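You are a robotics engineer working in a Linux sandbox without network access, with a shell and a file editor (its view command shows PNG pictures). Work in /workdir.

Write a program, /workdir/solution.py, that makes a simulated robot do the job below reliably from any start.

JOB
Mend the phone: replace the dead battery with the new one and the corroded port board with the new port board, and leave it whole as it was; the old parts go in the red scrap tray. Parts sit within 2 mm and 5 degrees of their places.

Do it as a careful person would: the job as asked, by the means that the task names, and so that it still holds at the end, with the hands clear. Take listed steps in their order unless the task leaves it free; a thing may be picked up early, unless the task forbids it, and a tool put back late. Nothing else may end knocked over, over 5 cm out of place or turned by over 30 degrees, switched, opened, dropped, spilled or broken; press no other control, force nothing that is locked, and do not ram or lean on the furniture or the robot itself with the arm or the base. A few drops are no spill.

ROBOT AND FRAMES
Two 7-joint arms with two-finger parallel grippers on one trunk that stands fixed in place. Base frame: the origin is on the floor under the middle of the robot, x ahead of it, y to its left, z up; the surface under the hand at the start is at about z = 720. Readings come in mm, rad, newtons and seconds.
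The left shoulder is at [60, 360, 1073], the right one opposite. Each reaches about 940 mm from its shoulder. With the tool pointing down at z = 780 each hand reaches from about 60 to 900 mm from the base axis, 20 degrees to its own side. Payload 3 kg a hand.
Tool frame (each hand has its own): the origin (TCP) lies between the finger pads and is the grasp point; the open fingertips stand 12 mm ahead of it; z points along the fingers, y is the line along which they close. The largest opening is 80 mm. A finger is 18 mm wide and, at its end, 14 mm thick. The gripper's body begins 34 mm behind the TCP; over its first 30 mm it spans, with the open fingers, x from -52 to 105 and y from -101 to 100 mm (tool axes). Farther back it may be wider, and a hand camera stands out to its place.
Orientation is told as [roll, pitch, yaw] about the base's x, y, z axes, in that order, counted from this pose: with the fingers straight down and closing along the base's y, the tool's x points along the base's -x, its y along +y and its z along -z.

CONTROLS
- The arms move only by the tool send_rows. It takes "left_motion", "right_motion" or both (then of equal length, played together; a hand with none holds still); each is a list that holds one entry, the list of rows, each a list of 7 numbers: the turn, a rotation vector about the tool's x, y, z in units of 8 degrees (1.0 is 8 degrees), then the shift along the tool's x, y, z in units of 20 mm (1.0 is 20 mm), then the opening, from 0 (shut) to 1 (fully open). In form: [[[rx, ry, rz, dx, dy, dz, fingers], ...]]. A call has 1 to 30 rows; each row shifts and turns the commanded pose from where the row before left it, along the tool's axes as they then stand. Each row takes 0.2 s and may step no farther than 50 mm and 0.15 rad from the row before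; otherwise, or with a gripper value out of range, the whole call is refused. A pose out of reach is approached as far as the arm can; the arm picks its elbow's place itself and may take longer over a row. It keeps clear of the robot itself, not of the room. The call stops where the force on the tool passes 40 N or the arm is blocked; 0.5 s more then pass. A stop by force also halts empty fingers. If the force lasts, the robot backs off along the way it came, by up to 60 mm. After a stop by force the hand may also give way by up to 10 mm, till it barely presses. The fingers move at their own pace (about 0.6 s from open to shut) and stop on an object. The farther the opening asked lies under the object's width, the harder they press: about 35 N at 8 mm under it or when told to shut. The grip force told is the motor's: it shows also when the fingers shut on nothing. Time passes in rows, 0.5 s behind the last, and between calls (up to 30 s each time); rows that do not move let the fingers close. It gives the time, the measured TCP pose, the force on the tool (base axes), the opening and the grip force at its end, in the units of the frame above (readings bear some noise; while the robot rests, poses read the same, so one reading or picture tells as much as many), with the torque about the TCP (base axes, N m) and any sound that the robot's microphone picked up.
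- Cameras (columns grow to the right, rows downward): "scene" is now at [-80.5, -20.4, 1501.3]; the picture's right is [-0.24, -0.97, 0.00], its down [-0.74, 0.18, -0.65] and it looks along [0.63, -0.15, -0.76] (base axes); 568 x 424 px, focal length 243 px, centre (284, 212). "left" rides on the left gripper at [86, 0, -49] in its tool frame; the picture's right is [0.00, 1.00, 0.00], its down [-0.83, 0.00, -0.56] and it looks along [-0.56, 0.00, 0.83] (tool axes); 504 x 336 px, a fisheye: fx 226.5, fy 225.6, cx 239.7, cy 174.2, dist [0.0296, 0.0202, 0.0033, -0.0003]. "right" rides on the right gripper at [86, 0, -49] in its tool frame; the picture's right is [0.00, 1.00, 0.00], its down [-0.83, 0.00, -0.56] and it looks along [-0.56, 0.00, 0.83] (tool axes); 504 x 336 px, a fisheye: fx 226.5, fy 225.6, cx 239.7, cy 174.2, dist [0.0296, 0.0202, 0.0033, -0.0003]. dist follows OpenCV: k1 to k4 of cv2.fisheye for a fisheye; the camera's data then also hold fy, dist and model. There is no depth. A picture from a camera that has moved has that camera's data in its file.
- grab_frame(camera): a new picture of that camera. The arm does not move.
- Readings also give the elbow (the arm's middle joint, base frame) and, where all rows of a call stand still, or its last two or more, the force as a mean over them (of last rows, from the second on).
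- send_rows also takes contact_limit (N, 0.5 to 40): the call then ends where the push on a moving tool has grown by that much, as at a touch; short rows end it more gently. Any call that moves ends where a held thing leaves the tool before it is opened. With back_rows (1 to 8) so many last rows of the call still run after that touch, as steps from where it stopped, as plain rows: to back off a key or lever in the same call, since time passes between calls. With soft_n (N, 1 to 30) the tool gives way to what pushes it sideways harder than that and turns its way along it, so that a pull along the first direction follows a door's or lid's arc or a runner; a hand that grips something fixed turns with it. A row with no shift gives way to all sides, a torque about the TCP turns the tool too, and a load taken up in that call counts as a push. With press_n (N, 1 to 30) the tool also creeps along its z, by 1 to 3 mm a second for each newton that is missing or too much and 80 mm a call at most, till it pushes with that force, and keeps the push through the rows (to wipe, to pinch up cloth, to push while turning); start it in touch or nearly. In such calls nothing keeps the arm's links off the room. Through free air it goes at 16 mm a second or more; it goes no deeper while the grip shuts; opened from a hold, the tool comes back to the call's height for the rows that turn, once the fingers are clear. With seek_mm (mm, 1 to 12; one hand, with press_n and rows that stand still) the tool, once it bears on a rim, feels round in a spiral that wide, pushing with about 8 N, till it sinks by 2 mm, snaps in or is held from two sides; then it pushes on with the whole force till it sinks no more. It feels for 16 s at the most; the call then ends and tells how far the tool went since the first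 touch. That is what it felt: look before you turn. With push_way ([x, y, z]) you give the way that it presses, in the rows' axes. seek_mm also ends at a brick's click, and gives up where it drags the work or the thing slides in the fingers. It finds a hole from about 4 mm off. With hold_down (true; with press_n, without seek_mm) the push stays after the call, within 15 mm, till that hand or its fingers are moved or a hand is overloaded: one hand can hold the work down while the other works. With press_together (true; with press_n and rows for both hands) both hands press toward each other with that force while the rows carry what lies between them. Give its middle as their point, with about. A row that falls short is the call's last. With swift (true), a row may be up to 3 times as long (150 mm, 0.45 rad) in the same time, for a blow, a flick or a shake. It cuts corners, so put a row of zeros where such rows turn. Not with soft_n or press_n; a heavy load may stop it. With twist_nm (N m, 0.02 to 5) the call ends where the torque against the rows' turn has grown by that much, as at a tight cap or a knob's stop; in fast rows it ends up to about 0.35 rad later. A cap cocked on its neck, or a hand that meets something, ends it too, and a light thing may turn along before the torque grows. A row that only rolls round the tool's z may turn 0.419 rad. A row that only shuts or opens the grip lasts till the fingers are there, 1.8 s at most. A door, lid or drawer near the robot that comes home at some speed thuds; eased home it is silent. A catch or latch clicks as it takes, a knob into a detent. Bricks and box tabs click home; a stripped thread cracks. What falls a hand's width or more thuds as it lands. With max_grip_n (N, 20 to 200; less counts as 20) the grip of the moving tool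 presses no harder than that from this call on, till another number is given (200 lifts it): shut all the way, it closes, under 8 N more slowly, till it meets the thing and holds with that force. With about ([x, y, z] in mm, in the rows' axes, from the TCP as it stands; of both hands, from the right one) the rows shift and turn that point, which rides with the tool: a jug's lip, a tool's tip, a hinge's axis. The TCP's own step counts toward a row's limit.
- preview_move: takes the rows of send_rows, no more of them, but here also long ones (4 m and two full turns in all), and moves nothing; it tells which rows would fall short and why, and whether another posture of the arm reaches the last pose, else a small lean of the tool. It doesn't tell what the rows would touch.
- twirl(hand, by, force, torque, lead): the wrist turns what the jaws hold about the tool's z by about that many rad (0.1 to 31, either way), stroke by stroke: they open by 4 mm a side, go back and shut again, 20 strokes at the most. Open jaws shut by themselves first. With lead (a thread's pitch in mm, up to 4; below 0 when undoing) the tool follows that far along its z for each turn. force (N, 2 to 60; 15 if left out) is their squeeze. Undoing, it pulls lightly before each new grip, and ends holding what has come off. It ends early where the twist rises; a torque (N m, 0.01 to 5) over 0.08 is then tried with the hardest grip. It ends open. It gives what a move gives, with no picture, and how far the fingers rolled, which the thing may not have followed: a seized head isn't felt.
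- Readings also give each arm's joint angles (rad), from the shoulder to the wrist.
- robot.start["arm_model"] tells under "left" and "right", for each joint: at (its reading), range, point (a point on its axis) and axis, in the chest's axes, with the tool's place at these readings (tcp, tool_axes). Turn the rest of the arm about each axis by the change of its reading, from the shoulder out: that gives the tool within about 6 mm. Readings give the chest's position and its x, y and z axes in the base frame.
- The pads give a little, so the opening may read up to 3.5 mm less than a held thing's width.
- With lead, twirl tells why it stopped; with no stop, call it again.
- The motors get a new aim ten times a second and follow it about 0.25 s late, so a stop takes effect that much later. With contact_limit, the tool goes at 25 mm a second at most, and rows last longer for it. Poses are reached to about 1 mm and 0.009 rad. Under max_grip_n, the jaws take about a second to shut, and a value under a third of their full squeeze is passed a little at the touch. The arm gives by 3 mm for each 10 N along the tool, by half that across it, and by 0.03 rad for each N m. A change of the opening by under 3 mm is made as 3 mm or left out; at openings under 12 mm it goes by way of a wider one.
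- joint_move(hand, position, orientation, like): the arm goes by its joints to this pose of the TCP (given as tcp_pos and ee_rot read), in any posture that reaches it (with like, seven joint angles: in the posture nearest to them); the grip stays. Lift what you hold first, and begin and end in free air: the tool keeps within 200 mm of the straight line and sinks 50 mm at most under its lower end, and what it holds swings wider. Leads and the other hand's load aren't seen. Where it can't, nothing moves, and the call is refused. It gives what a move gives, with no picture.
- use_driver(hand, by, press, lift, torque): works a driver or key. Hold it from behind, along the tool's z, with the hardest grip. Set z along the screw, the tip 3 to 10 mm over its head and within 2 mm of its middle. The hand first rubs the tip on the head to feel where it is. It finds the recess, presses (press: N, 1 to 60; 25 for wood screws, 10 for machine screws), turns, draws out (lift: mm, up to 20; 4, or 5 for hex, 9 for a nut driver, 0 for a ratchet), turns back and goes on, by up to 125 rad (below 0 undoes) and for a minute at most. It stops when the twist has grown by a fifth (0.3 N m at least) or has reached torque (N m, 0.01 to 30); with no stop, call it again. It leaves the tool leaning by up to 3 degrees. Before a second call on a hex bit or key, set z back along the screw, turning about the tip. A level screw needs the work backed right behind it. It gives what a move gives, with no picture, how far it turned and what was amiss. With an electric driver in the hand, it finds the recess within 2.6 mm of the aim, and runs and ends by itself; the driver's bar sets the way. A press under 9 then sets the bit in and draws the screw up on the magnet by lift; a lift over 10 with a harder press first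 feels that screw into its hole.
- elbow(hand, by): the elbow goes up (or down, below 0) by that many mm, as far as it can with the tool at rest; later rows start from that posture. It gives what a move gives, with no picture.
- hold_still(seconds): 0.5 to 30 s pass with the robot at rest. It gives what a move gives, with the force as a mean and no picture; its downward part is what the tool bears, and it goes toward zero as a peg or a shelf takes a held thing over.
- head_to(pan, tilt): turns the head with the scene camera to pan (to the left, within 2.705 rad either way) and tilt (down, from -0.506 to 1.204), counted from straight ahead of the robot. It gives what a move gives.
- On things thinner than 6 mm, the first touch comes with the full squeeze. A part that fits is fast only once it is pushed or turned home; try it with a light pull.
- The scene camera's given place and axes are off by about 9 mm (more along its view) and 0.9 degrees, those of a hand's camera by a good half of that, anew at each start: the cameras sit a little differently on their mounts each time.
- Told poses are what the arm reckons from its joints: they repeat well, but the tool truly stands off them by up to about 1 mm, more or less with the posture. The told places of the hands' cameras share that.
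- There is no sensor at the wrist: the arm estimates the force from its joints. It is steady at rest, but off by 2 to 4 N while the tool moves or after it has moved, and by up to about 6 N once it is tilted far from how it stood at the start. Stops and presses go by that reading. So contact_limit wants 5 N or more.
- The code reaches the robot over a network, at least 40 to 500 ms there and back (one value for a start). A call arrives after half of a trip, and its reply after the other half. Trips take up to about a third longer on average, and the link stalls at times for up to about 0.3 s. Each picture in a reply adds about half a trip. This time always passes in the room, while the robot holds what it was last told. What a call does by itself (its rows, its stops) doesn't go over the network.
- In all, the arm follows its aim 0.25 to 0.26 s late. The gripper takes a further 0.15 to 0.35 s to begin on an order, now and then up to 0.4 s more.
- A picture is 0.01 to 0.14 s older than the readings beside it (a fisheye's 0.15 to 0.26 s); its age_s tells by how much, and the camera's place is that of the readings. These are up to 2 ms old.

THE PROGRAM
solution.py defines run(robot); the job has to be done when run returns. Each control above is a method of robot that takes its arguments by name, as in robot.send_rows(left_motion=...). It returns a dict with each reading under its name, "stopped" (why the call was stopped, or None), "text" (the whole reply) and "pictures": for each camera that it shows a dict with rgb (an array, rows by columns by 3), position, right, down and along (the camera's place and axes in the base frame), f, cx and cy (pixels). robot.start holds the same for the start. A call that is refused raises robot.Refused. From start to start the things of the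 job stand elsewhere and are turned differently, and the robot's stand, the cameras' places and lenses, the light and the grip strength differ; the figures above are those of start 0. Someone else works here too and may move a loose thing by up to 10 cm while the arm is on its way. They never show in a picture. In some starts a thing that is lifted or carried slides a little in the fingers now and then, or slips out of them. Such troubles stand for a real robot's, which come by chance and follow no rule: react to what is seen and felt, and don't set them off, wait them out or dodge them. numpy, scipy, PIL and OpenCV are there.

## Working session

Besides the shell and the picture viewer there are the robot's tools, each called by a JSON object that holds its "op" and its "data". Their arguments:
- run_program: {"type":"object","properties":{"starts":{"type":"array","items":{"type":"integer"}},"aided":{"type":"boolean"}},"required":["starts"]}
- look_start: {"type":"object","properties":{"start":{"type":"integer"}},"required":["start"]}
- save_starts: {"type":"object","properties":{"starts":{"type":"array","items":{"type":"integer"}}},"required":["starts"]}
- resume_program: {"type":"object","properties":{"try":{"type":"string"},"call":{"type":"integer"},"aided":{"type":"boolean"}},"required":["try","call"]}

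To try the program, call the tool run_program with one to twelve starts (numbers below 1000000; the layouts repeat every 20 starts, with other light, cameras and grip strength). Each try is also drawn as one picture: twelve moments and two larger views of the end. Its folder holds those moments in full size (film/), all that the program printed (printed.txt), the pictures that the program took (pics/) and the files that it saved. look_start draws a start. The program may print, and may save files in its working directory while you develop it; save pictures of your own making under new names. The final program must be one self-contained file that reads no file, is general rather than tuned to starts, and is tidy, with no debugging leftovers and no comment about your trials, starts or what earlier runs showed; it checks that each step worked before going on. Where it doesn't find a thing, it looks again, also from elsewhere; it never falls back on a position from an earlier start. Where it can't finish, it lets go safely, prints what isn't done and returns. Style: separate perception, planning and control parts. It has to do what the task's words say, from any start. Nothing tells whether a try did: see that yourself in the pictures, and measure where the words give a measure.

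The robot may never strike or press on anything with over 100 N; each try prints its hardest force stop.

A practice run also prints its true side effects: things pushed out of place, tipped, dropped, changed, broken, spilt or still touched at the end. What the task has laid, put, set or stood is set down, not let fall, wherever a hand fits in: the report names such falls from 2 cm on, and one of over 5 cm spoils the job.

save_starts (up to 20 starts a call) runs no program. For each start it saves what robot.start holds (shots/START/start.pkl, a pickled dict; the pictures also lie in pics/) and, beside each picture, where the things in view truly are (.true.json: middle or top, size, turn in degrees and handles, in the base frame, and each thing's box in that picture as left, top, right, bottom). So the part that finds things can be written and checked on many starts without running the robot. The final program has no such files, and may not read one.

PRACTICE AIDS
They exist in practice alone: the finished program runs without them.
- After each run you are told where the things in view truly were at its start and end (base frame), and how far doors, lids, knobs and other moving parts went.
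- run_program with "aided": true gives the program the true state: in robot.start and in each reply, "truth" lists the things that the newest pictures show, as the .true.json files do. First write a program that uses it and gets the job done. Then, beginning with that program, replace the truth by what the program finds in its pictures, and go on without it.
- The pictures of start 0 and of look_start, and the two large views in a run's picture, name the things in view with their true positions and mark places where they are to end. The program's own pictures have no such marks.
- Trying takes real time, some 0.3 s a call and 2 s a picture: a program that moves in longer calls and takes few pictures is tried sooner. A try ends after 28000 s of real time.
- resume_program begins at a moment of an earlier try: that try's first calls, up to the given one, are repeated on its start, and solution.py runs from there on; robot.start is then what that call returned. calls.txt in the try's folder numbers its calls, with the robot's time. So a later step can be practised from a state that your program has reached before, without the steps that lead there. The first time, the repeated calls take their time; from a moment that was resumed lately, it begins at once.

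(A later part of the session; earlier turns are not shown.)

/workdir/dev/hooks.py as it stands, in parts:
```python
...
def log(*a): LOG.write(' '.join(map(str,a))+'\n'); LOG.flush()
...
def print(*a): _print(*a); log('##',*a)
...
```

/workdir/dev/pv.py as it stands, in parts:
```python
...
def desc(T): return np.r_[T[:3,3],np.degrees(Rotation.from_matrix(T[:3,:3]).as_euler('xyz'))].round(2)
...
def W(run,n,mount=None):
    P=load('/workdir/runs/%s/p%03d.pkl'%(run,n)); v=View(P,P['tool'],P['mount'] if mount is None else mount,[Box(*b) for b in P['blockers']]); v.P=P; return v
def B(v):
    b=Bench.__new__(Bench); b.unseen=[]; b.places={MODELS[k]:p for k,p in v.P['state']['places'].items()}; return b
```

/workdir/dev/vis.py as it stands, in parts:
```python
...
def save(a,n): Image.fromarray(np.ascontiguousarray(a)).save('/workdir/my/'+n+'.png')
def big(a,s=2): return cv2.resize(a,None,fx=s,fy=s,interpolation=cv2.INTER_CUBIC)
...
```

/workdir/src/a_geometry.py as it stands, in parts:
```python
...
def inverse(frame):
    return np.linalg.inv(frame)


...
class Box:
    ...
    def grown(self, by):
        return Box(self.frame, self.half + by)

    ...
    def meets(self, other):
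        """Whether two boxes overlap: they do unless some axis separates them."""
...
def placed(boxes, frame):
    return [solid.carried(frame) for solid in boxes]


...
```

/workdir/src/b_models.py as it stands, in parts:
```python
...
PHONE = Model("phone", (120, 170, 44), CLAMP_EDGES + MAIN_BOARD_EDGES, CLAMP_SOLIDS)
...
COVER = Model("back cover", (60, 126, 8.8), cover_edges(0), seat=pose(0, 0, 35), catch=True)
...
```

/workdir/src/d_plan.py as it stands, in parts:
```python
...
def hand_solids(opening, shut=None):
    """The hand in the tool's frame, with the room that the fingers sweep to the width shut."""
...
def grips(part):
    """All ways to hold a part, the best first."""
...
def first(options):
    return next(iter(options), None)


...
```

```bash
cd /workdir && cat src/f_job.py; cat dev/hooks.py; cat dev/build.sh; cat dev/lg.sh; cat dev/ed.py
```

```text
# ======================================================================================
# The job
# ======================================================================================

STEPS = [
    ("take off the back cover", COVER, ASIDE),
    ("take out the coil plate", COIL, ASIDE),
    ("take out the loudspeaker", SPEAKER, ASIDE),
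    ("put the dead battery in the scrap tray", DEAD_BATTERY, SCRAP),
    ("put the corroded port board in the scrap tray", OLD_BOARD, SCRAP),
    ("fit the new port board", NEW_BOARD, SEAT),
    ("fit the new battery", NEW_BATTERY, SEAT),
    ("refit the loudspeaker", SPEAKER, SEAT),
    ("refit the coil plate", COIL, SEAT),
    ("refit the back cover", COVER, SEAT),
]
ATTEMPTS = 8
HEAD_POSES = [(0, 0.85), (-0.35, 0.85), (0.35, 0.85), (0, 0.6), (0, 1.1)]


class Repair:
    """Works with one arm at a time, while the other waits at rest."""

    def __init__(self, robot):
        self.robot = robot
        self.arm, self.idle = Arm(robot, "right"), Arm(robot, "left")
        self.bench = None

    def prepare(self):
        for arm in (self.arm, self.idle):
            arm.move(at_height(arm.aim, arm.reach.rest[2, 3]), arm.reach.rest, still=2)
        self.bench = self.survey()
        tray = self.bench.places[TRAY] @ ACROSS
        if self.idle.reach.slack(tray) > self.arm.reach.slack(tray):
            self.arm, self.idle = self.idle, self.arm
        surveyed = self.bench.places[PHONE]
        phone = self.find_closed_phone(surveyed)
        self.bench.shift((phone - surveyed)[:2, 3])
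        self.bench.note(PHONE, phone)
        self.calibrate(CLOSED_PHONE)
        self.locate(TRAY)

    def survey(self):
        for pan, tilt in HEAD_POSES:
            self.robot.head_to(pan=pan, tilt=tilt)
            try:
                return Bench(View(self.robot.grab_frame(camera="scene")["pictures"]["scene"]))
            except Failed as trouble:
                print(f"Looking again: {trouble}.")
        raise Failed("the phone, the scrap tray and the new parts were not all found")

    def find_closed_phone(self, guess):
        for tools in islice(stereo_stances(self.arm.reach, guess, (240, 240), self.obstacles()), 4):
            sighting = detect(self.look_from(tools), CLOSED_PHONE, guess, STRAY, freedoms=FREE)
            if sighting.score > SURE:
                return at_height(levelled(sighting.pose), TABLE)
        raise Failed("the hand's camera does not find the phone")

    def calibrate(self, model):
        """Find how the camera sits on the hand, then feel for the height of the clamp's base."""
        arm, bench = self.arm, self.bench
        tools = circling_stances(arm.reach, bench.places[PHONE], PHONE.length, self.obstacles())
        views = self.look_from(sorted(tools, key=arm.reach.twist))
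        mount, sighting = fit_mount(views, model, bench.places[PHONE], arm.mount)
        if sighting.score < SURE:
            raise Failed(f"the {arm.side} camera's pictures of the phone do not agree")
        arm.mount = mount
        bench.note(PHONE, sighting.pose)
        bench.track(views)
        astride = sighting.pose @ pose(y=-30, z=CLAMP_BASE) @ ACROSS
        self.travel(astride)
        if not arm.descend(astride, beyond=10) or arm.tool[2, 3] > astride[2, 3] + 10:
            raise Failed("the base of the phone's clamp was not felt")
        arm.set_height(astride[2, 3])
        arm.calibrated = True

    def change_arms(self):
        self.travel(self.arm.reach.rest)
        self.arm, self.idle = self.idle, self.arm
        if not self.arm.calibrated:
            self.calibrate(self.bench.looks_of(PHONE))

    def obstacles(self):
        return self.bench.solids(without=self.arm.grip and self.arm.grip.part)

    def way_to(self, tool):
        return route(self.arm.reach, self.arm.aim, tool, self.arm.solids(), self.obstacles())

    def travel(self, tool):
        """Go to above a pose of the tool."""
        self.arm.move(*self.way_to(tool), step=25 if self.arm.grip else 40, still=1)

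    def look_from(self, tools):
        views = []
        for tool in tools:
            self.arm.move(*self.way_to(tool), tool, still=2)
            views.append(self.arm.look())
        return views

    def locate(self, thing):
        """Measure where a thing is, searching for it if it is not where it was."""
        if not any(self.inspect(thing, guess) for guess in self.guesses(thing)):
            raise Failed(f"the {thing.name} is nowhere to be seen")

    def guesses(self, thing):
        """The thing's last place, then what looks like it from higher up and from all sides."""
        last = self.bench.places[thing]
        yield last
        print(f"Searching for the {thing.name}.")
        for offset in [(0, 0), (-STRAY, 0), (STRAY, 0), (0, -STRAY), (0, STRAY)]:
            area = pose(*offset) @ levelled(last)
            for tool in circling_stances(self.arm.reach, area, 240, self.obstacles()):
                sighting = self.bench.spot(self.look_from([tool]), thing, area)
                if sighting.score > LIKELY:
                    yield sighting.pose

    def inspect(self, thing, guess):
        """Look closely at guess, moving over if the thing lies off it; true if it is found."""
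        for _ in range(3):
            pairs = [first(stereo_stances(arm.reach, guess, thing.size, self.obstacles()))
                     for arm in (self.arm, self.idle)]
            if not pairs[0]:
                if not pairs[1] or self.arm.grip:
                    return False
                self.change_arms()
            sighting = self.bench.spot(self.look_from(pairs[0] or pairs[1]), thing, guess)
            if sighting.score < LIKELY:
                return False
            if apart(sighting.pose, guess) < 0.4 * thing.radius:
                break
            guess = sighting.pose
        last = self.bench.places[thing]
        expected = apart(sighting.pose, last) < 3 and turned(sighting.pose, last) < 0.1
        if expected or sighting.score > SURE:
            self.bench.note(thing, sighting.pose)
            return True
        return False

    def bring(self, part, goal):
        """Move a part till it is seen at its goal and, if it has a catch, heard to snap in."""
        self.locate(part)
        for _ in range(ATTEMPTS):
            reach, grip, stage = plan_transfer(
                self.bench, (self.arm.reach, self.idle.reach), part, goal)
            if reach is self.idle.reach:
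                self.change_arms()
            else:
                self.transfer(grip, stage)
            self.locate(part)
            if goal.reached(self.bench, part) and (goal is not SEAT or self.fasten(part)):
                return
        raise Failed(f"the {part.name} did not get to its place")

    def transfer(self, grip, goal):
        try:
            self.pick(grip)
            self.put(goal)
        except Failed as trouble:
            print(f"Trying again with the {grip.part.name}: {trouble}.")
            self.let_go()

    def pick(self, grip):
        arm, place = self.arm, self.bench.places[grip.part]
        target = place @ grip.hold
        arm.aim_opening = grip.opening
        self.travel(target)
        if grip.by_touch:
            arm.descend(target, beyond=3, within=0.5)
        else:
            arm.descend(target)
        if arm.tool[2, 3] > target[2, 3] + 2.2:
            raise Failed("the fingers came down on something")
        arm.close()
        # Closing centres and squares the part; along the pads it stays where it lay.
        along, _, deep = transform(inverse(target), arm.tool[:3, 3])
        arm.grip = replace(grip, hold=grip.hold @ pose(along, 0, deep), opening=grip.width + 8)
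        if arm.holds():
            arm.move(raised(arm.aim, 9), step=4)
        if not arm.holds():
            raise Failed(f"the fingers closed to {arm.opening:.0f} mm")

    def put(self, goal):
        arm, bench = self.arm, self.bench
        for _ in range(4):
            self.travel(self.next_spot(goal) @ arm.grip.hold)
            view = arm.look()
            arm.grip.hold = fit_hold(view, arm.grip.part, arm.grip.hold)
            if goal.holder not in (None, *bench.track([view])):
                self.locate(goal.holder)
                continue
            spot = self.next_spot(goal)
            target = spot @ arm.grip.hold
            if apart(target, arm.tool) > 3 or turned(target, arm.tool) > 0.1:
                continue
            arm.heard = ""
            touched = arm.descend(target, beyond=5, within=0.5 if goal is SEAT else 1.5)
            if not arm.holds():
                raise Failed("it left the fingers")
            if touched and arm.tool[2, 3] < target[2, 3] + 3.5:
                self.release(ease=0 if goal is SEAT else 0.8)
                return
            if goal is not SEAT:
                bench.unseen += placed(arm.grip.part.solids, spot)
        raise Failed("it would not go down in its place")

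    def next_spot(self, goal):
        spot = first(goal.spots(self.bench, self.arm.reach, self.arm.grip))
        if spot is None:
            raise Failed("there is no room to put it down")
        return spot

    def release(self, ease=0.0):
        """Open the fingers, rising by ease so that they drag nothing along."""
        arm, grip = self.arm, self.arm.grip
        self.bench.note(grip.part, self.bench.rested(grip.part, arm.tool @ inverse(grip.hold)))
        arm.open_to(max(grip.opening, arm.opening + 8), ease)

    def let_go(self):
        """Empty the hand after a mishap; what it still holds is set down."""
        if self.arm.holds():
            try:
                self.put(ASIDE)
            except Failed:
                if self.arm.holds():
                    self.arm.creep(self.arm.tool[2, 3] - TABLE - FINGERTIP, step=2)
        if self.arm.grip:
            self.release()

    def fasten(self, part):
        """Push a seated part home if it has a catch; true if it then sits fast."""
        arm = self.arm
        if not part.catch or "snap" in arm.heard:
            return True
        top = self.bench.seat(part) @ pose(z=part.height) @ ACROSS
        arm.aim_opening = 20
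        self.travel(top)
        if arm.descend(top, beyond=3) and arm.tool[2, 3] < top[2, 3] + 3.5:
            arm.push_till_snap()
        self.locate(part)
        return "snap" in arm.heard and SEAT.reached(self.bench, part)

    def withdraw(self):
        if self.bench:
            self.let_go()
            self.travel(self.arm.reach.rest)


def run(robot):
    repair, left = Repair(robot), list(STEPS)
    try:
        repair.prepare()
        while left:
            words, part, goal = left[0]
            repair.bring(part, goal)
            print(f"Done: {words}.")
            left.pop(0)
    except Failed as trouble:
        print(f"Stopped: {trouble}.")
        print(f"Not done: {'; '.join(words for words, _, _ in left)}.")
    try:
        repair.withdraw()
    except Failed as trouble:
        print(f"Not done: draw the hand back, as {trouble}.")


# ---- development hooks
import pickle as _pk, time as _tm, traceback as _tb
np.set_printoptions(suppress=True, linewidth=200, precision=2)
def desc(T): return np.r_[T[:3,3],np.degrees(Rotation.from_matrix(T[:3,:3]@(FINGERS_DOWN[:3,:3] if T[2,2]<0 else np.eye(3))).as_euler('xyz'))].round(1)
LOG=open('log.txt','w')
def log(*a): LOG.write(' '.join(map(str,a))+'\n'); LOG.flush()
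KEY=('new port board','new battery','back cover','red scrap tray','new parts mat','leaflet','clamped phone','loudspeaker','coil plate','dead battery','corroded port board')
class Spy:
    def __init__(s, r): s.r=r; s.start=r.start; s.Refused=r.Refused; s.n=0; s.pics=0; s.truth={}
    def __getattr__(s, k):
        f=getattr(s.r,k)
        def call(**kw):
            if s.n>650 or s.pics>170: raise RuntimeError('practice cap')
            d=f(**kw); s.n+=1; s.pics+=k=='grab_frame'
            if k=='grab_frame':
                log(s.n,'pic',kw['camera'])
                if kw['camera']=='scene': _pk.dump(d['pictures']['scene'],open('s%03d.pkl'%s.n,'wb'))
            elif k=='send_rows':
                h='left' if 'left_motion' in kw else 'right'
                log('%d t%.0f %s n%d %s %s o%.1f g%.0f F%s %s %s %s'%(s.n,d['t'],h[0],len(kw[h+'_motion'][0]),np.array(d[h+'_tcp_pos']),np.degrees(d[h+'_ee_rot']).round(1),d[h+'_opening'],d[h+'_gripper_force'],np.array(d[h+'_ft_force']),'CL' if 'contact_limit' in kw else '',d.get('heard',''),'touch' if 'as much as was asked' in (d['stopped'] or '') else ('STOP '+d['stopped'][:200] if d['stopped'] else '')))
            for t in d.get('truth') or []:
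                if t['name'] not in KEY or 'centre' not in t: continue
                v=np.array([*t.get('centre',t.get('top')),t['yaw'],t.get('tilt',0)]); o=s.truth.get(t['name'])
                if o is None or np.abs((v-o+180)%360-180).max()>1.5:
                    s.truth[t['name']]=v
                    if o is not None: log('   truth',t['name'],v)
            return d
        return call
def _wrap(owner,name,after):
    f=getattr(owner,name) if not isinstance(owner,dict) else owner[name]
    def g(*a,**k):
        t=_tm.process_time(); r=f(*a,**k); after(r,_tm.process_time()-t,*a,**k); return r
    if isinstance(owner,dict): owner[name]=g
    else: setattr(owner,name,g)
def _state():
    b=REP[0].bench
    return dict(places={k.name:v for k,v in b.places.items()},centre=b.grid.centre,side=REP[0].arm.side,arms={a.side:(a.mount,a.height_error,a.calibrated) for a in (REP[0].arm,REP[0].idle)})
def _look(v,t,arm):
    _pk.dump(dict(rgb=v.rgb.astype(np.uint8),f=v.focal[0],fy=v.focal[1],cx=v.centre[0],cy=v.centre[1],dist=v.distortion,model='fisheye',tool=v.tool,mount=arm.mount,open=arm.opening,blockers=[(b.frame,b.half) for b in v.blockers],hold=arm.grip and (arm.grip.part.name,arm.grip.hold),truth=dict(SPY[0].truth),state=_state()),open('p%03d.pkl'%SPY[0].n,'wb'))
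def _spot(r,t,b,views,thing,guess):
    log('  SPOT',SPY[0].n,thing.name,'%.2f'%r.score,desc(r.pose),'vs guess',desc(inverse(guess)@r.pose)[[0,1,2,5]],('seat %s'%desc(inverse(b.seat(thing))@r.pose) if thing.seat is not None and apart(b.seat(thing),r.pose)<15 else ''),'%.1fs'%t)
def _raw(v,p,h):
    e=v.tool@inverse(h); s=best(fit([v],p,e@pose(y=k),(0,1,2,3,4)) for k in (0,-4,4,-8,8)); return desc(inverse(e)@s.pose),'%.2f'%s.score
REP,SPY=[],[]
_wrap(Arm,'look',_look); _wrap(Bench,'spot',_spot)
_wrap(Repair,'__init__',lambda r,t,s,robot:REP.append(s))
_wrap(Bench,'_spot_holder',lambda r,t,b,v,h,g:log('    holder',h.name,'%.2f'%r.score,desc(inverse(g)@r.pose)[[0,1,5]],'%.1fs'%t))
_wrap(Bench,'__init__',lambda r,t,b,v:log('  BENCH',{k.name:desc(p)[[0,1,5]].tolist() for k,p in b.places.items() if k.seat is None}))
_wrap(Arm,'set_height',lambda r,t,a,h:log('  HEIGHT',a.side,round(a.height_error,2),desc(inverse(NOMINAL_MOUNT)@a.mount)))
_wrap(globals(),'fit_mount',lambda r,t,v,*a:log('  MOUNT',len(v),'%.2f'%r[1].score,desc(r[1].pose),'%.1fs'%t))
_wrap(globals(),'fit_hold',lambda r,t,v,p,h:log('  HOLD',p.name,'kept' if r is h else 'MOVED',*_raw(v,p,h)))
_wrap(globals(),'plan_transfer',lambda r,t,b,rs,p,g:log('  PLAN',p.name,type(r[2]).__name__,desc(r[1].hold@inverse(ACROSS)),r[1].by_touch))
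_print=print
def print(*a): _print(*a); log('##',*a)
_run=run
def run(robot):
    SPY.append(Spy(robot)); t=_tm.time()
    try: _run(SPY[0])
    except Exception: log(_tb.format_exc()); raise
    finally: log('real',round(_tm.time()-t),'cpu',round(_tm.process_time()))
#!/bin/bash
cd /workdir; cat src/[a-f]_*.py "$@" > solution.py; python3 -m py_compile solution.py && wc -l solution.py
#!/bin/bash
# lg.sh run from to
awk -v a=$2 -v b=$3 '/^[0-9]+ /{n=$1} n>=a && n<=b' /workdir/runs/$1/log.txt | sed 's/  */ /g; s/vs guess/g/; s/\[ /[/g' | cut -c1-140
def sub(p,*pairs):
    p='/workdir/'+p; s=open(p).read()
    for a,b in zip(pairs[::2],pairs[1::2]):
        assert s.count(a)==1,(p,a,s.count(a)); s=s.replace(a,b)
    open(p,'w').write(s)
def between(p,a,b,new):
    p='/workdir/'+p; s=open(p).read(); i=s.index(a); j=s.index(b,i) if b else len(s)
    open(p,'w').write(s[:i]+new+s[j:])
```

```bash
cd /workdir && ls runs | tail -16; ls dev; cat dev/pv.py; cat dev/h2.py; nproc; free -g
```

```text
011_start0
011_start7
012_start0
012_start7
013_start1
013_start10
013_start11
013_start14
013_start18
013_start2
013_start3
013_start4
013_start5
013_start6
013_start8
013_start9
base.py
build.sh
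cal0.py
cal1.py
cal2.py
e1.py
e2.py
e3.py
e4.py
e5.py
e6.py
e7.py
ed.py
g1.py
g10.py
g11.py
g2.py
g3.py
g4.py
g5.py
g6.py
g7.py
g8.py
g9.py
h1.py
h2.py
h3.py
h4.py
h5.py
h6.py
hooks.py
lg.sh
m0.npy
orth.py
pv.py
vis.py
x0.npy
import pickle, glob, sys
for f in ('a_geometry','b_models','c_percept','d_plan','e_control','f_job'): exec(open('/workdir/src/%s.py'%f).read())
from vis import save, grid, big, load
np.set_printoptions(suppress=True,linewidth=170,precision=2)
def fingers(T,op):
    return placed([b for s in (1,-1) for b in (box(24,20,-12,14.5,y=s*(op/2+7.5)),box(30,44,-40,-2,y=s*(op/2+20)))],T)
def V(f,mount=NOMINAL_MOUNT):
    P=load('/workdir/runs/'+f+'.pkl'); T=np.eye(4); T[:3,:3]=P['R']; T[:3,3]=P['tcp']
    v=View(P,T,mount,fingers(T,P['open'])); v.P=P; v.name=f; return v
def desc(T): return np.r_[T[:3,3],np.degrees(Rotation.from_matrix(T[:3,:3]).as_euler('xyz'))].round(2)
def draw(v,items,s=3,pad=15,size=None):
    im=big(np.clip(v.rgb,0,255).astype(np.uint8),s); allp=[]
    for m,T in items:
        M=match_edges(v,m,T,1.5); uv=v.project(transform(T,M.points)); allp.append(uv); ok=(abs(M.misses(v,T))<1)&(M.weights>0)
        for q,o in zip(uv,ok): cv2.circle(im,tuple(np.rint((q+.5)*s-.5).astype(int).tolist()),1,(0,255,0) if o else (255,0,255),-1)
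    if size:
        c=np.concatenate(allp); c=(c.max(0)+c.min(0))/2*s if len(c) else np.array([250,170])*s
        im=cv2.getRectSubPix(im,size,tuple(np.rint(c)+.5))
    return im[::-1,::-1]
def peredge(model,obs,usez=True):
    """obs: list of (view,pose). per edge offset and dz"""
    for e in model.edges:
        m=Model('',model.size,[e],model.solids); rows=[];b=[]
        ring=np.ptp(e.normals[:,0])>1
        for v,T in obs:
            M=match_edges(v,m,T,3)
            if not len(M.points): continue
            d=np.linalg.norm(e.points[None,:,-1,:2]-M.points[:,None,:2],axis=2).argmin(1); N=e.normals[d]; r=M.misses(v,T)
            J=[(EdgeMatches(M.points+dd*.1,M.pixels,M.normals,M.weights).misses(v,T)-r)*10 for dd in [N,np.array([0,0,1.])]+([np.array([1.,0,0]),np.array([0,1.,0])] if ring else [])]
            k=M.weights>.3; rows.append(np.array(J).T[k]); b.append(r[k])
        if not rows: print('none'); continue
        A=np.concatenate(rows);b=np.concatenate(b)
        o=least_squares(lambda x:np.r_[A@x+b,x[1]*(.3 if usez else 100)],np.zeros(A.shape[1]),loss='soft_l1',f_scale=.3)
        print(e.points[:,-1].mean(0).round(1),'ring' if ring else e.normals[0,:2].round(),'off,dz',o.x.round(2),'n',len(b),'res %.2f -> %.2f'%(np.median(abs(b)),np.median(abs(o.fun))))
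MODELS={m.name:m for m in (COVER,COIL,SPEAKER,NEW_BATTERY,DEAD_BATTERY,NEW_BOARD,OLD_BOARD,LEAFLET,*HOLDERS)}
def W(run,n,mount=None):
    P=load('/workdir/runs/%s/p%03d.pkl'%(run,n)); v=View(P,P['tool'],P['mount'] if mount is None else mount,[Box(*b) for b in P['blockers']]); v.P=P; return v
def B(v):
    b=Bench.__new__(Bench); b.unseen=[]; b.places={MODELS[k]:p for k,p in v.P['state']['places'].items()}; return b
from g4 import *
import time
ims=[]
def outline(im,grid,b,col,s=2):
    q=transform(b.frame,np.array([[-1,-1,1],[1,-1,1],[1,1,1],[-1,1,1]])*b.half); i,j=grid.index(q)
    cv2.polylines(im,[np.c_[j,i].astype(np.int32)*s],True,col,1)
for n in range(20):
    d=truth(n); st=load('/workdir/shots/%d/start.pkl'%n); v=View(st['pictures']['scene']); t=time.time()
    try: b=Bench(v)
    except Failed as e: print(n,e); continue
    im,_=v.from_above(b.grid,TABLE); im=np.clip(im,0,255); im[(b.margins>15)]=im[(b.margins>15)]*[.7,1,.7]; im=big(im.astype(np.uint8),2)
    PH=at_height(TP(d['back cover']),720); b.shift((PH-b.places[PHONE])[:2,3]); b.note(PHONE,PH)
    o='%d %.0fs'%(n,time.time()-t); t=time.time()
    if 'leaflet' in d and LEAFLET in b.places: o+=' leaf %s'%desc(inverse(at_height(TP(d['leaflet']),720)@pose(y=-96.5))@b.places[LEAFLET])[[0,1,5]].round()
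    b.places[TRAY]=TP(d['red scrap tray']); b.places[NEW_BATTERY]=TP(d['new battery']); b.places[NEW_BOARD]=TP(d['new port board'])
    class R: start=st
    arms=[Arm(R,'right'),Arm(R,'left')]; rs=[a.reach for a in arms]
    if n==7: rs=rs[::-1]
    for w,p,g in STEPS:
        try: r,grip,stage=plan_transfer(b,rs,p,g)
        except Failed as e: o+=' FAIL '+str(e); continue
        if r is rs[1]: rs=rs[::-1]
        sp=first(stage.spots(b,r,grip)); b.note(p,b.rested(p,sp)); h=desc(grip.hold@inverse(ACROSS))
        o+=' |%s%s %s %s'%('R' if r is arms[0].reach else 'L','' if stage is g else '!',h[[1,2,3,5]].round().astype(int) if abs(h[[1,3,5]]).max()>1 or h[2]>2 else '', desc(inverse(PH)@sp)[[0,1,4,5]].round().astype(int) if stage is not SEAT else '')
        outline(im,b.grid,p.solids[0].carried(sp),(255,0,255))
    if LEAFLET in b.places: outline(im,b.grid,LEAFLET.solids[0].carried(b.places[LEAFLET]),(0,0,255))
    print(o,'%.0fs'%(time.time()-t)); ims.append(im[::-1,::-1])
save(grid(ims,4),'a')
2
               total        used        free      shared  buff/cache   available
Mem:               3           0           3           0           0           3
Swap:              0           0           0
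```

```bash
cd /workdir && tail -32 runs/013_start3/log.txt | sed 's/  */ /g' | cut -c1-150; grep -n "PLAN\|##" runs/013_start3/log.txt | cut -c1-140
```

```text
259 pic right
260 t556 r n7 [530.7 39.4 812.5] [ 0.1 0. 90. ] o61.3 g0 F[ 1. -0.4 1. ] 
261 pic right
 holder phone 0.94 [-0.3 -0.4 -0.1] 0.0s
 SPOT 261 coil plate 0.86 [ 559.1 -12.5 756.7 -0.3 0. -179.8] vs guess [-0. 0.1 1.2 0.2] seat [ 0.4 0.1 1.2 -0.3 0. 0.3] 0.1s
262 t560 r n5 [559.3 -12.8 812.5] [ 0.1 0. 90. ] o21.3 g0 F[-0.3 0.9 0.4] 
263 t564 r n11 [559.6 -12.3 781.7] [ 0.1 0. 90. ] o21.3 g0 F[ 0.7 -0.3 3. ] CL 
264 t564 r n1 [559.5 -12.3 780.8] [ 0.1 0. 90. ] o21.3 g0 F[ 0.7 -0.1 3.2] 
265 t569 r n17 [559.9 -12.3 774.8] [ 0.1 0. 90. ] o21.3 g0 F[0.2 0. 2.7] CL touch
266 t570 r n1 [559.6 -12.3 774.7] [ 0. 0. 90.] o21.3 g0 F[ 1.1 -0.4 5.6] 
267 t571 r n1 [559.9 -12.3 774.5] [ 0. 0. 89.9] o21.3 g0 F[-1.8 -1.9 10.9] 
268 t572 r n1 [560.1 -12.2 774.4] [-0.1 0. 89.9] o21.3 g0 F[-0.2 -1.9 12.1] 
269 t573 r n1 [560. -12.2 773.4] [-0.1 0. 89.9] o21.4 g0 F[-1.9 -3.2 15.6] snap 
270 t575 r n5 [558.7 -12.3 774.4] [ 0.1 0. 90. ] o21.3 g0 F[ 0.5 -0.4 1. ] 
271 t577 r n8 [587.2 39.5 814.2] [ 0.1 0. 90. ] o21.3 g0 F[ 0.5 -0.6 -0.4] 
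272 pic right
273 t580 r n7 [530.6 39.4 813.8] [ 0.1 0. 90. ] o21.3 g0 F[ 2.1 -0.6 1.2] 
274 pic right
 holder phone 0.94 [0.2 0.1 0. ] 0.0s
 SPOT 274 coil plate 0.86 [ 559.3 -12.6 755.5 0. 0. -179.7] vs guess [-0.2 0.1 -1.2 0.1] seat [0. 0.1 0. 0. 0. 0.3] 0.1s
## Done: refit the coil plate.
275 t583 r n11 [707.7 33.9 792. ] [ 0.1 0.1 89.6] o21.3 g0 F[0.6 0.4 1.2] 
276 pic right
277 t586 r n7 [651.4 34.8 792. ] [ 0. 0.1 89.6] o21.3 g0 F[ 0.9 0.4 -0.3] 
278 pic right
 holder phone 0.99 [ 0.2 -0. 0.2] 0.0s
 SPOT 278 back cover 1.00 [679.4 17.7 720. 0. 0. 179.7] vs guess [-0.1 -0.3 0. -0. ] 0.1s
## Stopped: no hand can get at the back cover.
## Not done: refit the back cover.
279 t594 r n30 [ 396.8 -349.1 1113.5] [0.2 0. 2.4] o21.3 g0 F[ 1.6 1.2 -0.1] 
280 t595 r n3 [ 390. -359.5 1113.8] [0. 0.1 0.2] o21.3 g0 F[1.4 1.3 0.3] 
real 765 cpu 30
44:  PLAN back cover Aside [0.  0.  1.8 0.  0.  0. ] False
63:## Trying again with the back cover: the right hand was stopped in row 3 (right hand): the held thing left the tool; the commanded pose i
71:## Done: take off the back cover.
78:  PLAN coil plate Aside [0.  0.  1.8 0.  0.  0. ] False
104:## Done: take out the coil plate.
111:  PLAN loudspeaker Aside [0.  0.  1.8 0.  0.  0. ] False
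139:## Done: take out the loudspeaker.
146:  PLAN dead battery Scrap [0.  0.  0.9 0.  0.  0. ] True
176:## Done: put the dead battery in the scrap tray.
183:  PLAN corroded port board Scrap [0.  0.  0.9 0.  0.  0. ] True
210:## Done: put the corroded port board in the scrap tray.
225:  PLAN new port board Seat [0.  0.  0.9 0.  0.  0. ] False
235:## Trying again with the new port board: the right hand was stopped in row 14 (right hand): the held thing left the tool; the commanded 
250:  PLAN new port board Aside [ 0.   0.   0.9  0.   0.  90. ] False
274:  PLAN new port board Seat [0.  0.  0.9 0.  0.  0. ] False
298:## Done: fit the new port board.
313:  PLAN new battery Seat [  0.  -14.5   0.9   0.    0.    0. ] False
337:## Done: fit the new battery.
345:  PLAN loudspeaker Seat [0.  0.  1.8 0.  0.  0. ] False
384:## Done: refit the loudspeaker.
391:  PLAN coil plate Seat [0.  0.  1.8 0.  0.  0. ] False
431:## Done: refit the coil plate.
438:## Stopped: no hand can get at the back cover.
439:## Not done: refit the back cover.
```

```bash
cd /workdir && sed -n 44,72p runs/013_start3/log.txt | sed 's/  */ /g' | cut -c1-170; cd dev; cat > i1.py <<'E'
from pv import *
v=W('013_start3',278); b=B(v)
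for k,p in b.places.items(): print(k.name,desc(p), desc(inverse(b.places[PHONE])@p))
g=first(grips(COVER)); T=b.places[COVER]@g.hold
for k,p in b.places.items():
    if k is COVER: continue
    for i,s in enumerate(placed(hand_solids(g.opening,g.width),T)):
        for j,o in enumerate(placed(k.solids,p)):
            if s.meets(o.grown(k.berth)): print(k.name,i,j)
save(big(v.rgb.astype(np.uint8),2),'a')
E
python3 i1.py
```

```text
 PLAN back cover Aside [0. 0. 1.8 0. 0. 0. ] False
34 t94 r n4 [559.5 -18.7 827.1] [ 0.1 -0.1 90. ] o70.0 g0 F[ 0.5 -0.2 -1. ] 
35 t98 r n17 [559.8 -18.4 776.5] [ 0. -0.1 90. ] o70.0 g0 F[ 0.7 -0.3 1.2] CL 
36 t99 r n1 [559.7 -18.4 776.6] [ 0. -0.1 90. ] o70.0 g0 F[ 0.8 -0.3 1.2] 
37 t102 r n12 [559.7 -18.9 769.1] [ 0. 0. 90.] o70.0 g0 F[ 1.2 -0.2 1.3] CL 
38 t105 r n4 [559.5 -19. 769.2] [ 0. -0.1 90. ] o59.5 g17 F[ 1. -0.3 1.4] 
39 t106 r n4 [559.7 -18.8 778.4] [ 0. -0.1 90. ] o59.5 g17 F[-0.5 -0.8 -1.4] pop 
 truth back cover [ 560. -18. 768. -180. 0.]
40 t109 r n10 [679. 16.6 780.4] [ 0. 0. 90.] o59.5 g17 F[-0.5 -1.1 -0.3] 
 truth back cover [ 680. 18. 770. -180. 0.]
41 pic right
 HOLD back cover kept [ 0.1 0.5 0.6 0.2 0. -0. ] 1.00
 holder phone 0.66 [0.4 0.2 0. ] 0.2s
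42 t114 r n14 [679.2 16.7 741.6] [ 0. 0. 90.] o59.2 g21 F[-0.6 -1. 1. ] CL 
 truth back cover [ 680. 18. 728. -180. 0.]
43 t115 r n1 [679.2 16.5 741.6] [ 0.1 0. 90. ] o59.2 g21 F[-0.6 -1. 0.9] 
44 t118 r n21 [679.2 16.7 738.2] [ 0.1 -0.1 90. ] o59.2 g21 F[ 0.6 -0.2 1.9] CL touch
 truth back cover [ 680. 18. 725. -180. 0.]
45 t119 r n20 [679.3 16.5 778. ] [-0.1 -0.1 90. ] o54.4 g0 F[ 0.7 -0.7 -1.9] STOP stopped in row 3 (right hand): the held thing left the tool; the commanded pose is now t
## Trying again with the back cover: the right hand was stopped in row 3 (right hand): the held thing left the tool; the commanded pose is now the measured one.
46 t121 r n3 [679.3 16.4 777.9] [-0.1 -0.1 90. ] o68.5 g0 F[ 0.5 -0.6 -2.1] 
47 t123 r n6 [707. 33.9 800.8] [-0.1 -0.1 90. ] o68.5 g0 F[ 0.1 -0.1 0.9] 
48 pic right
49 t126 r n7 [650.9 33.8 801. ] [-0.1 -0.1 90. ] o68.5 g0 F[ 1.2 -0.7 -0.1] 
50 pic right
 holder phone 0.84 [0.3 0.2 0.2] 0.0s
 SPOT 50 back cover 1.00 [679.2 17.4 720. 0. 0. 179.7] vs guess [ 0.1 -0.2 -8.8 -0.3] 0.1s
## Done: take off the back cover.
51 t129 r n7 [586.8 38.7 813.2] [-0.1 -0.1 90. ] o68.5 g0 F[ 0.6 0.3 -0.2] 
phone [559.26 -18.43 720.     0.     0.   179.99] [0. 0. 0. 0. 0. 0.]
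scrap tray [ 754.2  -143.35  720.      0.      0.     -0.04] [-194.97  124.88    0.      0.      0.    179.98]
mat of new parts [ 398.21 -123.7   720.      0.      0.      8.91] [ 161.02  105.31    0.      0.      0.   -171.07]
leaflet [ 619.11 -267.29  720.      0.      0.    176.42] [-59.9  248.86   0.     0.     0.    -3.56]
back cover [679.25  17.45 720.     0.     0.   179.74] [-119.98  -35.9     0.      0.      0.     -0.25]
coil plate [ 559.26  -12.55  755.5     0.      0.   -179.67] [ 0.   -5.88 35.5   0.    0.    0.34]
loudspeaker [ 559.29   30.86  755.5     0.      0.   -179.2 ] [ -0.02 -49.29  35.5    0.     0.     0.81]
dead battery [ 754.09 -150.92  724.      0.      0.     90.33] [-194.85  132.45    4.      0.      0.    -89.66]
corroded port board [ 753.96 -110.79  724.      0.      0.   -179.34] [-194.72   92.31    4.      0.      0.      0.68]
new battery [ 559.18  -12.11  755.5     0.      0.   -179.91] [ 0.09 -6.31 35.5   0.    0.    0.11]
new port board [ 558.68   30.47  755.5     0.      0.   -179.73] [  0.59 -48.89  35.5    0.     0.     0.28]
```

```bash
cd /workdir && for r in runs/013_start* runs/012_start*; do echo "== $r"; awk '/PLAN back cover Aside/{f=1} /Done: take off/{f=0} f' $r/log.txt | grep -A3 "touch" | sed 's/  */ /g; s/\[ /[/g' | cut -c1-100 | grep -v "^--" | head -5; grep -m1 MOUNT $r/log.txt| sed 's/  */ /g'; done; ls runs/013_start3 | grep -v pkl; ls runs/013_start3/film
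```

```text
== runs/013_start1
44 t106 r n20 [679.9 -81.8 734.9] [-0.1 -0.1 90. ] o59.5 g16 F[-1.9 3.1 1.1] CL touch
 truth back cover [681. -82. 725. -180. 0.]
45 t108 r n3 [679.7 -82. 735.7] [-0.1 -0.1 90. ] o68.5 g0 F[-1.4 2.6 0.2] 
46 t110 r n8 [707.6 -64.8 792.4] [-0.1 -0.1 90. ] o68.5 g0 F[-2.8 0.9 2.5] 
 MOUNT 5 0.96 [ 559.5 -117.3 720. 0. 0. -179.9] 0.8s
== runs/013_start10
44 t113 r n21 [780. -82.6 734.5] [-0.1 0. 89.6] o59.6 g17 F[-0.2 -2.6 0.7] CL touch
 truth back cover [780. -83. 725. -180. 0.]
45 t114 r n3 [780.1 -82.5 735.8] [-0.1 0. 89.6] o67.7 g0 F[-0.1 -2.5 0.3] 
 truth back cover [783. -83. 724. 180. 0.]
 MOUNT 5 0.94 [ 660.1 -117.7 720. 0. 0. 179.8] 0.7s
== runs/013_start11
42 t98 r n20 [681.3 -32.5 736.9] [-0.1 0.1 90.1] o59.5 g18 F[0.3 -0.2 0.3] CL touch
 truth back cover [681. -32. 725. -180. 0.]
43 t100 r n3 [680.5 -32.5 736.8] [-0.1 0.2 90.1] o68.4 g0 F[-0.1 -0.1 -0.7] 
44 t102 r n8 [709.1 -15.3 792.1] [-0.1 0.2 90.1] o68.4 g0 F[0.5 -0.5 0. ] 
 MOUNT 5 0.96 [ 560.4 -68.6 720. 0. 0. -179.9] 1.1s
== runs/013_start14
 MOUNT 5 0.97 [610.2 -17.6 720. 0. 0. 180. ] 1.3s
== runs/013_start18
 MOUNT 5 0.95 [560.6 -17.9 720. 0. 0. 179.8] 1.3s
== runs/013_start2
44 t110 r n21 [680.9 17.7 735.2] [0.1 0.2 90.2] o59.3 g20 F[-1.4 -0.7 0.6] CL touch
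 truth back cover [680. 18. 725. 180. 0.]
45 t111 r n3 [680.8 17.6 736.2] [0.1 0.2 90.2] o68.3 g0 F[-1.8 -0.2 0.2] 
 truth back cover [683. 18. 724. 180. 0.]
 MOUNT 5 0.98 [ 560.8 -18.8 720. 0. 0. -179.9] 0.7s
== runs/013_start3
44 t118 r n21 [679.2 16.7 738.2] [0.1 -0.1 90. ] o59.2 g21 F[0.6 -0.2 1.9] CL touch
 truth back cover [680. 18. 725. -180. 0.]
45 t119 r n20 [679.3 16.5 778. ] [-0.1 -0.1 90. ] o54.4 g0 F[0.7 -0.7 -1.9] STOP stopped in row 3 (r
## Trying again with the back cover: the right hand was stopped in row 3 (right hand): the held thin
 MOUNT 5 0.93 [ 559.3 -18.4 720. 0. 0. -179.9] 0.8s
== runs/013_start4
 MOUNT 5 0.97 [560. -67.5 720. 0. 0. 179.9] 0.8s
== runs/013_start5
44 t110 r n21 [540.4 6.4 734.9] [0.2 0.1 89.7] o59.4 g18 F[1.6 -3.1 1.1] CL touch
 truth back cover [541. 7. 725. -180. 0.]
45 t112 r n3 [540.5 6.5 735.3] [0.2 0. 89.7] o68.5 g0 F[1.8 -2.5 0.2] 
 truth back cover [543. 7. 724. -180. 0.]
 MOUNT 5 0.96 [659.9 -17.9 720. 0. 0. 179.7] 1.3s
== runs/013_start6
44 t120 r n21 [680.4 18.2 735.3] [0. -0.1 90.4] o59.2 g18 F[0.1 -0.4 1.2] CL touch
 truth back cover [680. 19. 725. -180. 0.]
45 t122 r n3 [680.2 17.7 736.2] [0. -0.1 90.4] o68.4 g0 F[-0.3 -0.5 1.2] 
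46 t124 r n8 [707.5 36.1 792.5] [0. 0. 90.4] o68.4 g0 F[-0.3 -0.9 0.2] 
 MOUNT 5 0.94 [ 560.1 -17.9 720. 0. 0. -179.9] 0.8s
== runs/013_start8
44 t110 r n21 [730.1 17.5 734.8] [-0.1 -0.1 90. ] o59.5 g18 F[-1.1 0.7 0.4] CL touch
 truth back cover [730. 18. 725. -180. 0.]
45 t112 r n3 [729.6 17.5 735.8] [-0.1 -0.1 90. ] o68.5 g0 F[-0.7 -1. 0. ] 
46 t114 r n7 [727.3 17.4 792.3] [-0.1 -0.1 90. ] o68.5 g0 F[-0.8 0.6 0.4] 
 MOUNT 5 0.96 [ 609.8 -18.4 720. 0. 0. -179.9] 0.7s
== runs/013_start9
44 t117 r n20 [679.4 19. 735.7] [0. 0.2 90.1] o59.4 g16 F[1. -0.6 -0.5] CL touch
 truth back cover [680. 19. 725. -180. 0.]
45 t118 r n3 [679.2 18.9 736.6] [0. 0.2 90.1] o68.4 g0 F[0.2 -0.5 -0.8] 
46 t121 r n8 [707.3 35.6 793.1] [0. 0.2 90.2] o68.4 g0 F[-0.6 -1.2 -0.8] 
 MOUNT 5 0.90 [ 559.1 -16.9 720. 0. 0. -179.7] 0.8s
== runs/012_start0
44 t116 r n20 [610.9 -185. 735. ] [-0.1 -0.2 90.2] o59.4 g21 F[0.8 1.2 0.5] CL touch
 truth back cover [612. -186. 725. 180. 0.]
45 t118 r n3 [609.6 -184.9 734.9] [-0.1 -0.2 90.2] o68.4 g0 F[1.3 1.4 0.3] 
46 t120 r n8 [639. -168.3 792.8] [-0.1 -0.2 90.2] o68.4 g0 F[0.2 -0.4 0.5] 
 MOUNT 5 0.96 [ 609.1 -17.5 720. 0. 0. -179.9] 1.2s
== runs/012_start7
54 t133 l n20 [681.5 192.3 735.3] [0. 0.2 -179.5] o59.4 g18 F[1.8 0.8 1.6] CL touch
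 truth back cover [682. 192. 725. -90. 0.]
55 t135 l n3 [681.5 192.3 735.3] [0. 0.2 -179.5] o68.5 g0 F[2. 0.8 1.4] 
56 t137 l n8 [664. 220.4 792.1] [0. 0.2 -179.5] o68.5 g0 F[0. 0.5 0.5] 
 MOUNT 5 0.99 [718.1 60.3 720. 0. 0. -89.7] 0.9s
calls.txt
film
film.png
log.txt
pics
printed.txt
solution.py
00_0s.png
01_33s.png
02_64s.png
03_99s.png
04_129s.png
05_162s.png
06_206s.png
07_259s.png
08_325s.png
09_406s.png
10_505s.png
11_595s.png
```

```bash
cd /workdir && cat > dev/slides.py <<'E'
import re,sys,glob,numpy as np
from scipy.spatial.transform import Rotation as R
np.set_printoptions(suppress=True,precision=1)
num=lambda s:np.array(s.split(),float)
for f in sorted(sum([glob.glob('/workdir/runs/%s_start*/log.txt'%a) for a in sys.argv[1:]],[])):
    part=None; first=None
    for l in open(f):
        m=re.match(r'\s+PLAN (.*) (Seat|Aside|Scrap)',l)
        if m: part=m.group(1); first=None
        m=re.match(r'(\d+) t\d+ \w n\d+ \[(.*?)\] \[(.*?)\] o([\d.]+) g(-?\d+)',l)
        if m: n=int(m.group(1)); p=num(m.group(2)); e=num(m.group(3)); g=int(m.group(5)); o=float(m.group(4)); stop='STOP' in l
        m=re.match(r'\s+truth (.*) \[(.*)\]',l)
        if m and m.group(1)==part and g>8 and not stop and o>15:
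            v=num(m.group(2)); rel=np.r_[R.from_euler('xyz',e,degrees=True).inv().apply(v[:3]-p),(v[3]-e[2]+45)%90-45,v[4]]
            if first is None: first=rel
            elif np.abs(rel-first).max()>1.6: print(f.split('/')[3],n,part,rel-first,o,g); first=rel
E
python3 dev/slides.py 011 012 013; grep -h -B1 -A1 "left the tool" runs/013_start*/log.txt | grep -v "^##\|^--" | sed 's/  */ /g; s/\[ /[/g' | cut -c1-115
```

```text
011_start7 72 back cover [ 2.9  1.9  0.9 -6.5  3. ] 60.5 18
011_start7 77 back cover [ 1.  -1.   0.2 -0.9 -2. ] 59.8 18
012_start0 105 dead battery [1.7 0.6 0.4 0.2 0. ] 43.0 20
012_start7 206 corroded port board [0.3 0.1 0.3 0.2 8. ] 43.0 18
012_start7 258 new port board [ 0.1 -0.4  0.5 -0.1  2. ] 43.0 18
013_start1 139 dead battery [ 1.2  1.7  0.1 -0.3  0. ] 43.0 18
013_start10 122 corroded port board [-0.1 -0.7 -0.3 -0.7 17. ] 43.0 19
013_start11 100 dead battery [-1.9 -0.1 -0.1 -0.3  0. ] 42.9 20
013_start18 119 corroded port board [ 0.4  0.4  0.8 -0.1  3. ] 43.2 19
013_start3 42 back cover [ 0.5 -0.5 -3.2  0.   0. ] 59.2 21
013_start3 105 dead battery [-0.4  1.8  0.  -0.3  0. ] 43.0 17
013_start3 163 new port board [  0.4  -0.8   0.7  -0.1 -24. ] 18.1 17
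013_start3 167 new port board [ 0.1  0.2  0.9  0.  -2. ] 18.1 17
013_start4 76 loudspeaker [ 0.  -0.1 -2.9  0.   0. ] 52.1 18
013_start5 102 dead battery [0.8 0.9 0.2 0.2 9. ] 43.0 19
013_start6 116 dead battery [ -0.4  -0.2  -0.4  -1.3 -29. ] 43.2 18
013_start8 106 dead battery [-2.1  0.3 -0.1 -0.4  1. ] 43.2 17
013_start9 100 dead battery [ 1.7  0.9 -0.6 -0.5  0. ] 43.2 16
 truth back cover [560. -18. 768. -180. 0.]
40 t102 r n10 [679.9 17.8 780.7] [-0.1 0.1 89.6] o53.6 g0 F[-0.5 -0.7 -0.4] STOP stopped in row 10 (right hand): th
 truth back cover [677. 19. 724. 179. 0.]
41 t104 r n3 [679.8 17.9 780.6] [0. 0.1 89.6] o67.7 g0 F[-0.5 -0.6 -0.3] 
 truth back cover [680. 18. 725. -180. 0.]
45 t119 r n20 [679.3 16.5 778. ] [-0.1 -0.1 90. ] o54.4 g0 F[0.7 -0.7 -1.9] STOP stopped in row 3 (right hand): the
46 t121 r n3 [679.3 16.4 777.9] [-0.1 -0.1 90. ] o68.5 g0 F[0.5 -0.6 -2.1] 
 truth new port board [391. -74. 741. 180. 1.]
147 t329 r n16 [550.4 24.6 778.4] [0. -0.1 90. ] o24.0 g0 F[0.7 -0.9 0.7] STOP stopped in row 14 (right hand): the 
 truth new port board [499. 16. 737. 176. 31.]
148 t331 r n3 [550.4 24.7 778.5] [0. 0. 90.] o52.0 g0 F[1.3 -1.1 1. ] 
 truth back cover [560. -68. 768. -180. 0.]
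40 t105 r n10 [440. -67.4 781.8] [0.1 0. 90. ] o47.9 g0 F[0.3 0.4 0.5] STOP stopped in row 10 (right hand): the hel
 truth back cover [449. -67. 724. -180. 0.]
41 t106 r n3 [440.1 -67.6 781.8] [0.1 0. 90.1] o67.6 g0 F[-0.5 -0.2 -0.1] 
 truth dead battery [560. -11. 767. 180. 0.]
100 t235 r n20 [606.9 -44.7 778.3] [0.3 0.1 114.2] o14.0 g0 F[-0.1 0.1 -0.6] STOP stopped in row 8 (right hand): th
 truth back cover [684. 18. 724. -177. 0.]
 truth dead battery [621. -30. 739. -136. 29.]
101 t237 r n3 [606.9 -44.7 778.4] [0.2 0.1 114.2] o52.0 g0 F[-0.4 0. -0.7] 
```

```bash
cd /workdir && for p in "back cover" "coil plate" "loudspeaker" "new battery" "new port board"; do grep -h "HOLD $p" runs/013_start*/log.txt runs/012_start*/log.txt | python3 -c "
import sys,re,numpy as np
np.set_printoptions(suppress=True,precision=2,linewidth=150)
A=np.array([re.search(r'\[(.*)\]',l).group(1).split()+[l.split()[-1]] for l in sys.stdin],float)
print('$p',len(A)); print(' med',np.median(A,0)); print(' min',A.min(0)); print(' max',A.max(0)); print(' sd',A.std(0))
"; done; grep -h "SPOT.*seat" runs/013_start*/log.txt | grep -v "dead\|corroded" | sed 's/.*SPOT [0-9]* \([a-z ]*\) \([01]\.[0-9]*\).*seat/\1|\2|/' | python3 -c "
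import sys,numpy as np,collections
np.set_printoptions(suppress=True,precision=2,linewidth=150)
D=collections.defaultdict(list)
for l in sys.stdin:
    a,s,v=l.split('|'); D[a].append(v.strip(' []\n').split()+[s])
for k,A in D.items():
    A=np.array(A,float); print(k,len(A),'min',A.min(0),'max',A.max(0))
"
```

```text
Traceback (most recent call last):
  File "<string>", line 4, in <module>
    A=np.array([re.search(r'\[(.*)\]',l).group(1).split()+[l.split()[-1]] for l in sys.stdin],float)
                ^^^^^^^^^^^^^^^^^^^^^^^^^^^^^^
AttributeError: 'NoneType' object has no attribute 'group'
Traceback (most recent call last):
  File "<string>", line 4, in <module>
    A=np.array([re.search(r'\[(.*)\]',l).group(1).split()+[l.split()[-1]] for l in sys.stdin],float)
                ^^^^^^^^^^^^^^^^^^^^^^^^^^^^^^
AttributeError: 'NoneType' object has no attribute 'group'
Traceback (most recent call last):
  File "<string>", line 4, in <module>
    A=np.array([re.search(r'\[(.*)\]',l).group(1).split()+[l.split()[-1]] for l in sys.stdin],float)
                ^^^^^^^^^^^^^^^^^^^^^^^^^^^^^^
AttributeError: 'NoneType' object has no attribute 'group'
Traceback (most recent call last):
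  File "<string>", line 4, in <module>
    A=np.array([re.search(r'\[(.*)\]',l).group(1).split()+[l.split()[-1]] for l in sys.stdin],float)
                ^^^^^^^^^^^^^^^^^^^^^^^^^^^^^^
AttributeError: 'NoneType' object has no attribute 'group'
Traceback (most recent call last):
  File "<string>", line 4, in <module>
    A=np.array([re.search(r'\[(.*)\]',l).group(1).split()+[l.split()[-1]] for l in sys.stdin],float)
                ^^^^^^^^^^^^^^^^^^^^^^^^^^^^^^
AttributeError: 'NoneType' object has no attribute 'group'
Traceback (most recent call last):
  File "<string>", line 8, in <module>
    A=np.array(A,float); print(k,len(A),'min',A.min(0),'max',A.max(0))
ValueError: setting an array element with a sequence. The requested array has an inhomogeneous shape after 1 dimensions. The detected shape was (27,) + inhomogeneous part.
```

```bash
cd /workdir && dev/lg.sh 013_start10 268 330; dev/lg.sh 013_start6 110 122
```

```text
110 t252 r n7 [617.3 -16.5 794.7] [21.1 -3.2 133.1] o54.8 g0 F[-0.4 -0.8 0.4] 
111 t255 r n10 [618.2 -16.5 765.8] [21.1 -3.2 133. ] o54.8 g0 F[0.2 0. 1.4] CL 
112 t256 r n1 [618. -16.5 764.9] [21.1 -3.2 133. ] o54.8 g0 F[0.1 0.1 1. ] 
113 t259 r n12 [617.9 -16.8 758. ] [21.1 -3.2 133. ] o54.8 g0 F[0.3 0.1 1.2] CL 
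114 t262 r n4 [618.2 -16.4 758.2] [21.1 -3.2 133. ] o43.2 g18 F[0.2 -0.7 0.7] 
115 t263 r n4 [617.2 -16.3 767. ] [21.1 -3.2 133. ] o43.2 g18 F[1. 0. -1.1] 
 truth dead battery [621. -30. 749. -135. 29.]
116 t268 r n19 [714. -132.4 786.9] [0.1 17.2 -179.7] o43.2 g18 F[-0.3 -0.2 -1.5] 
 truth dead battery [733. -132. 773. -89. 0.]
117 pic right
 HOLD dead battery kept [0. 0.2 0.7 -0.5 1.1 -0. ] 0.98
 holder scrap tray 1.00 [10.2 -9.7 -90.1] 0.3s
118 t274 r n20 [755.2 -92.3 786.8] [-0.1 17.3 90.4] o43.2 g18 F[-0.8 -1.6 -0.5] 
 truth dead battery [756. -111. 772. -179. 0.]
119 pic right
 HOLD dead battery kept [0.1 0.2 0.7 -0.6 1.2 -0. ] 0.99
 holder phone 0.76 [1. -0.5 -0. ] 0.2s
 holder scrap tray 0.93 [0.2 -8.2 0.1] 0.0s
120 t276 r n3 [754.7 -84. 786.9] [-0.1 17.3 89.9] o43.2 g18 F[-1. -1.5 -0.5] 
 truth dead battery [755. -102. 773. -180. 0.]
121 pic right
 HOLD dead battery kept [0.1 0.2 0.7 -0.6 1.2 -0. ] 1.00
 holder phone 0.76 [0.6 -0.4 0. ] 0.2s
 holder scrap tray 1.00 [-0.3 9.1 -0. ] 0.0s
122 t278 r n3 [755.2 -93.4 786.5] [-0.1 17.3 89.9] o43.2 g18 F[-0.6 0.1 -0.6] 
 truth dead battery [755. -112. 772. -180. 0.]
```

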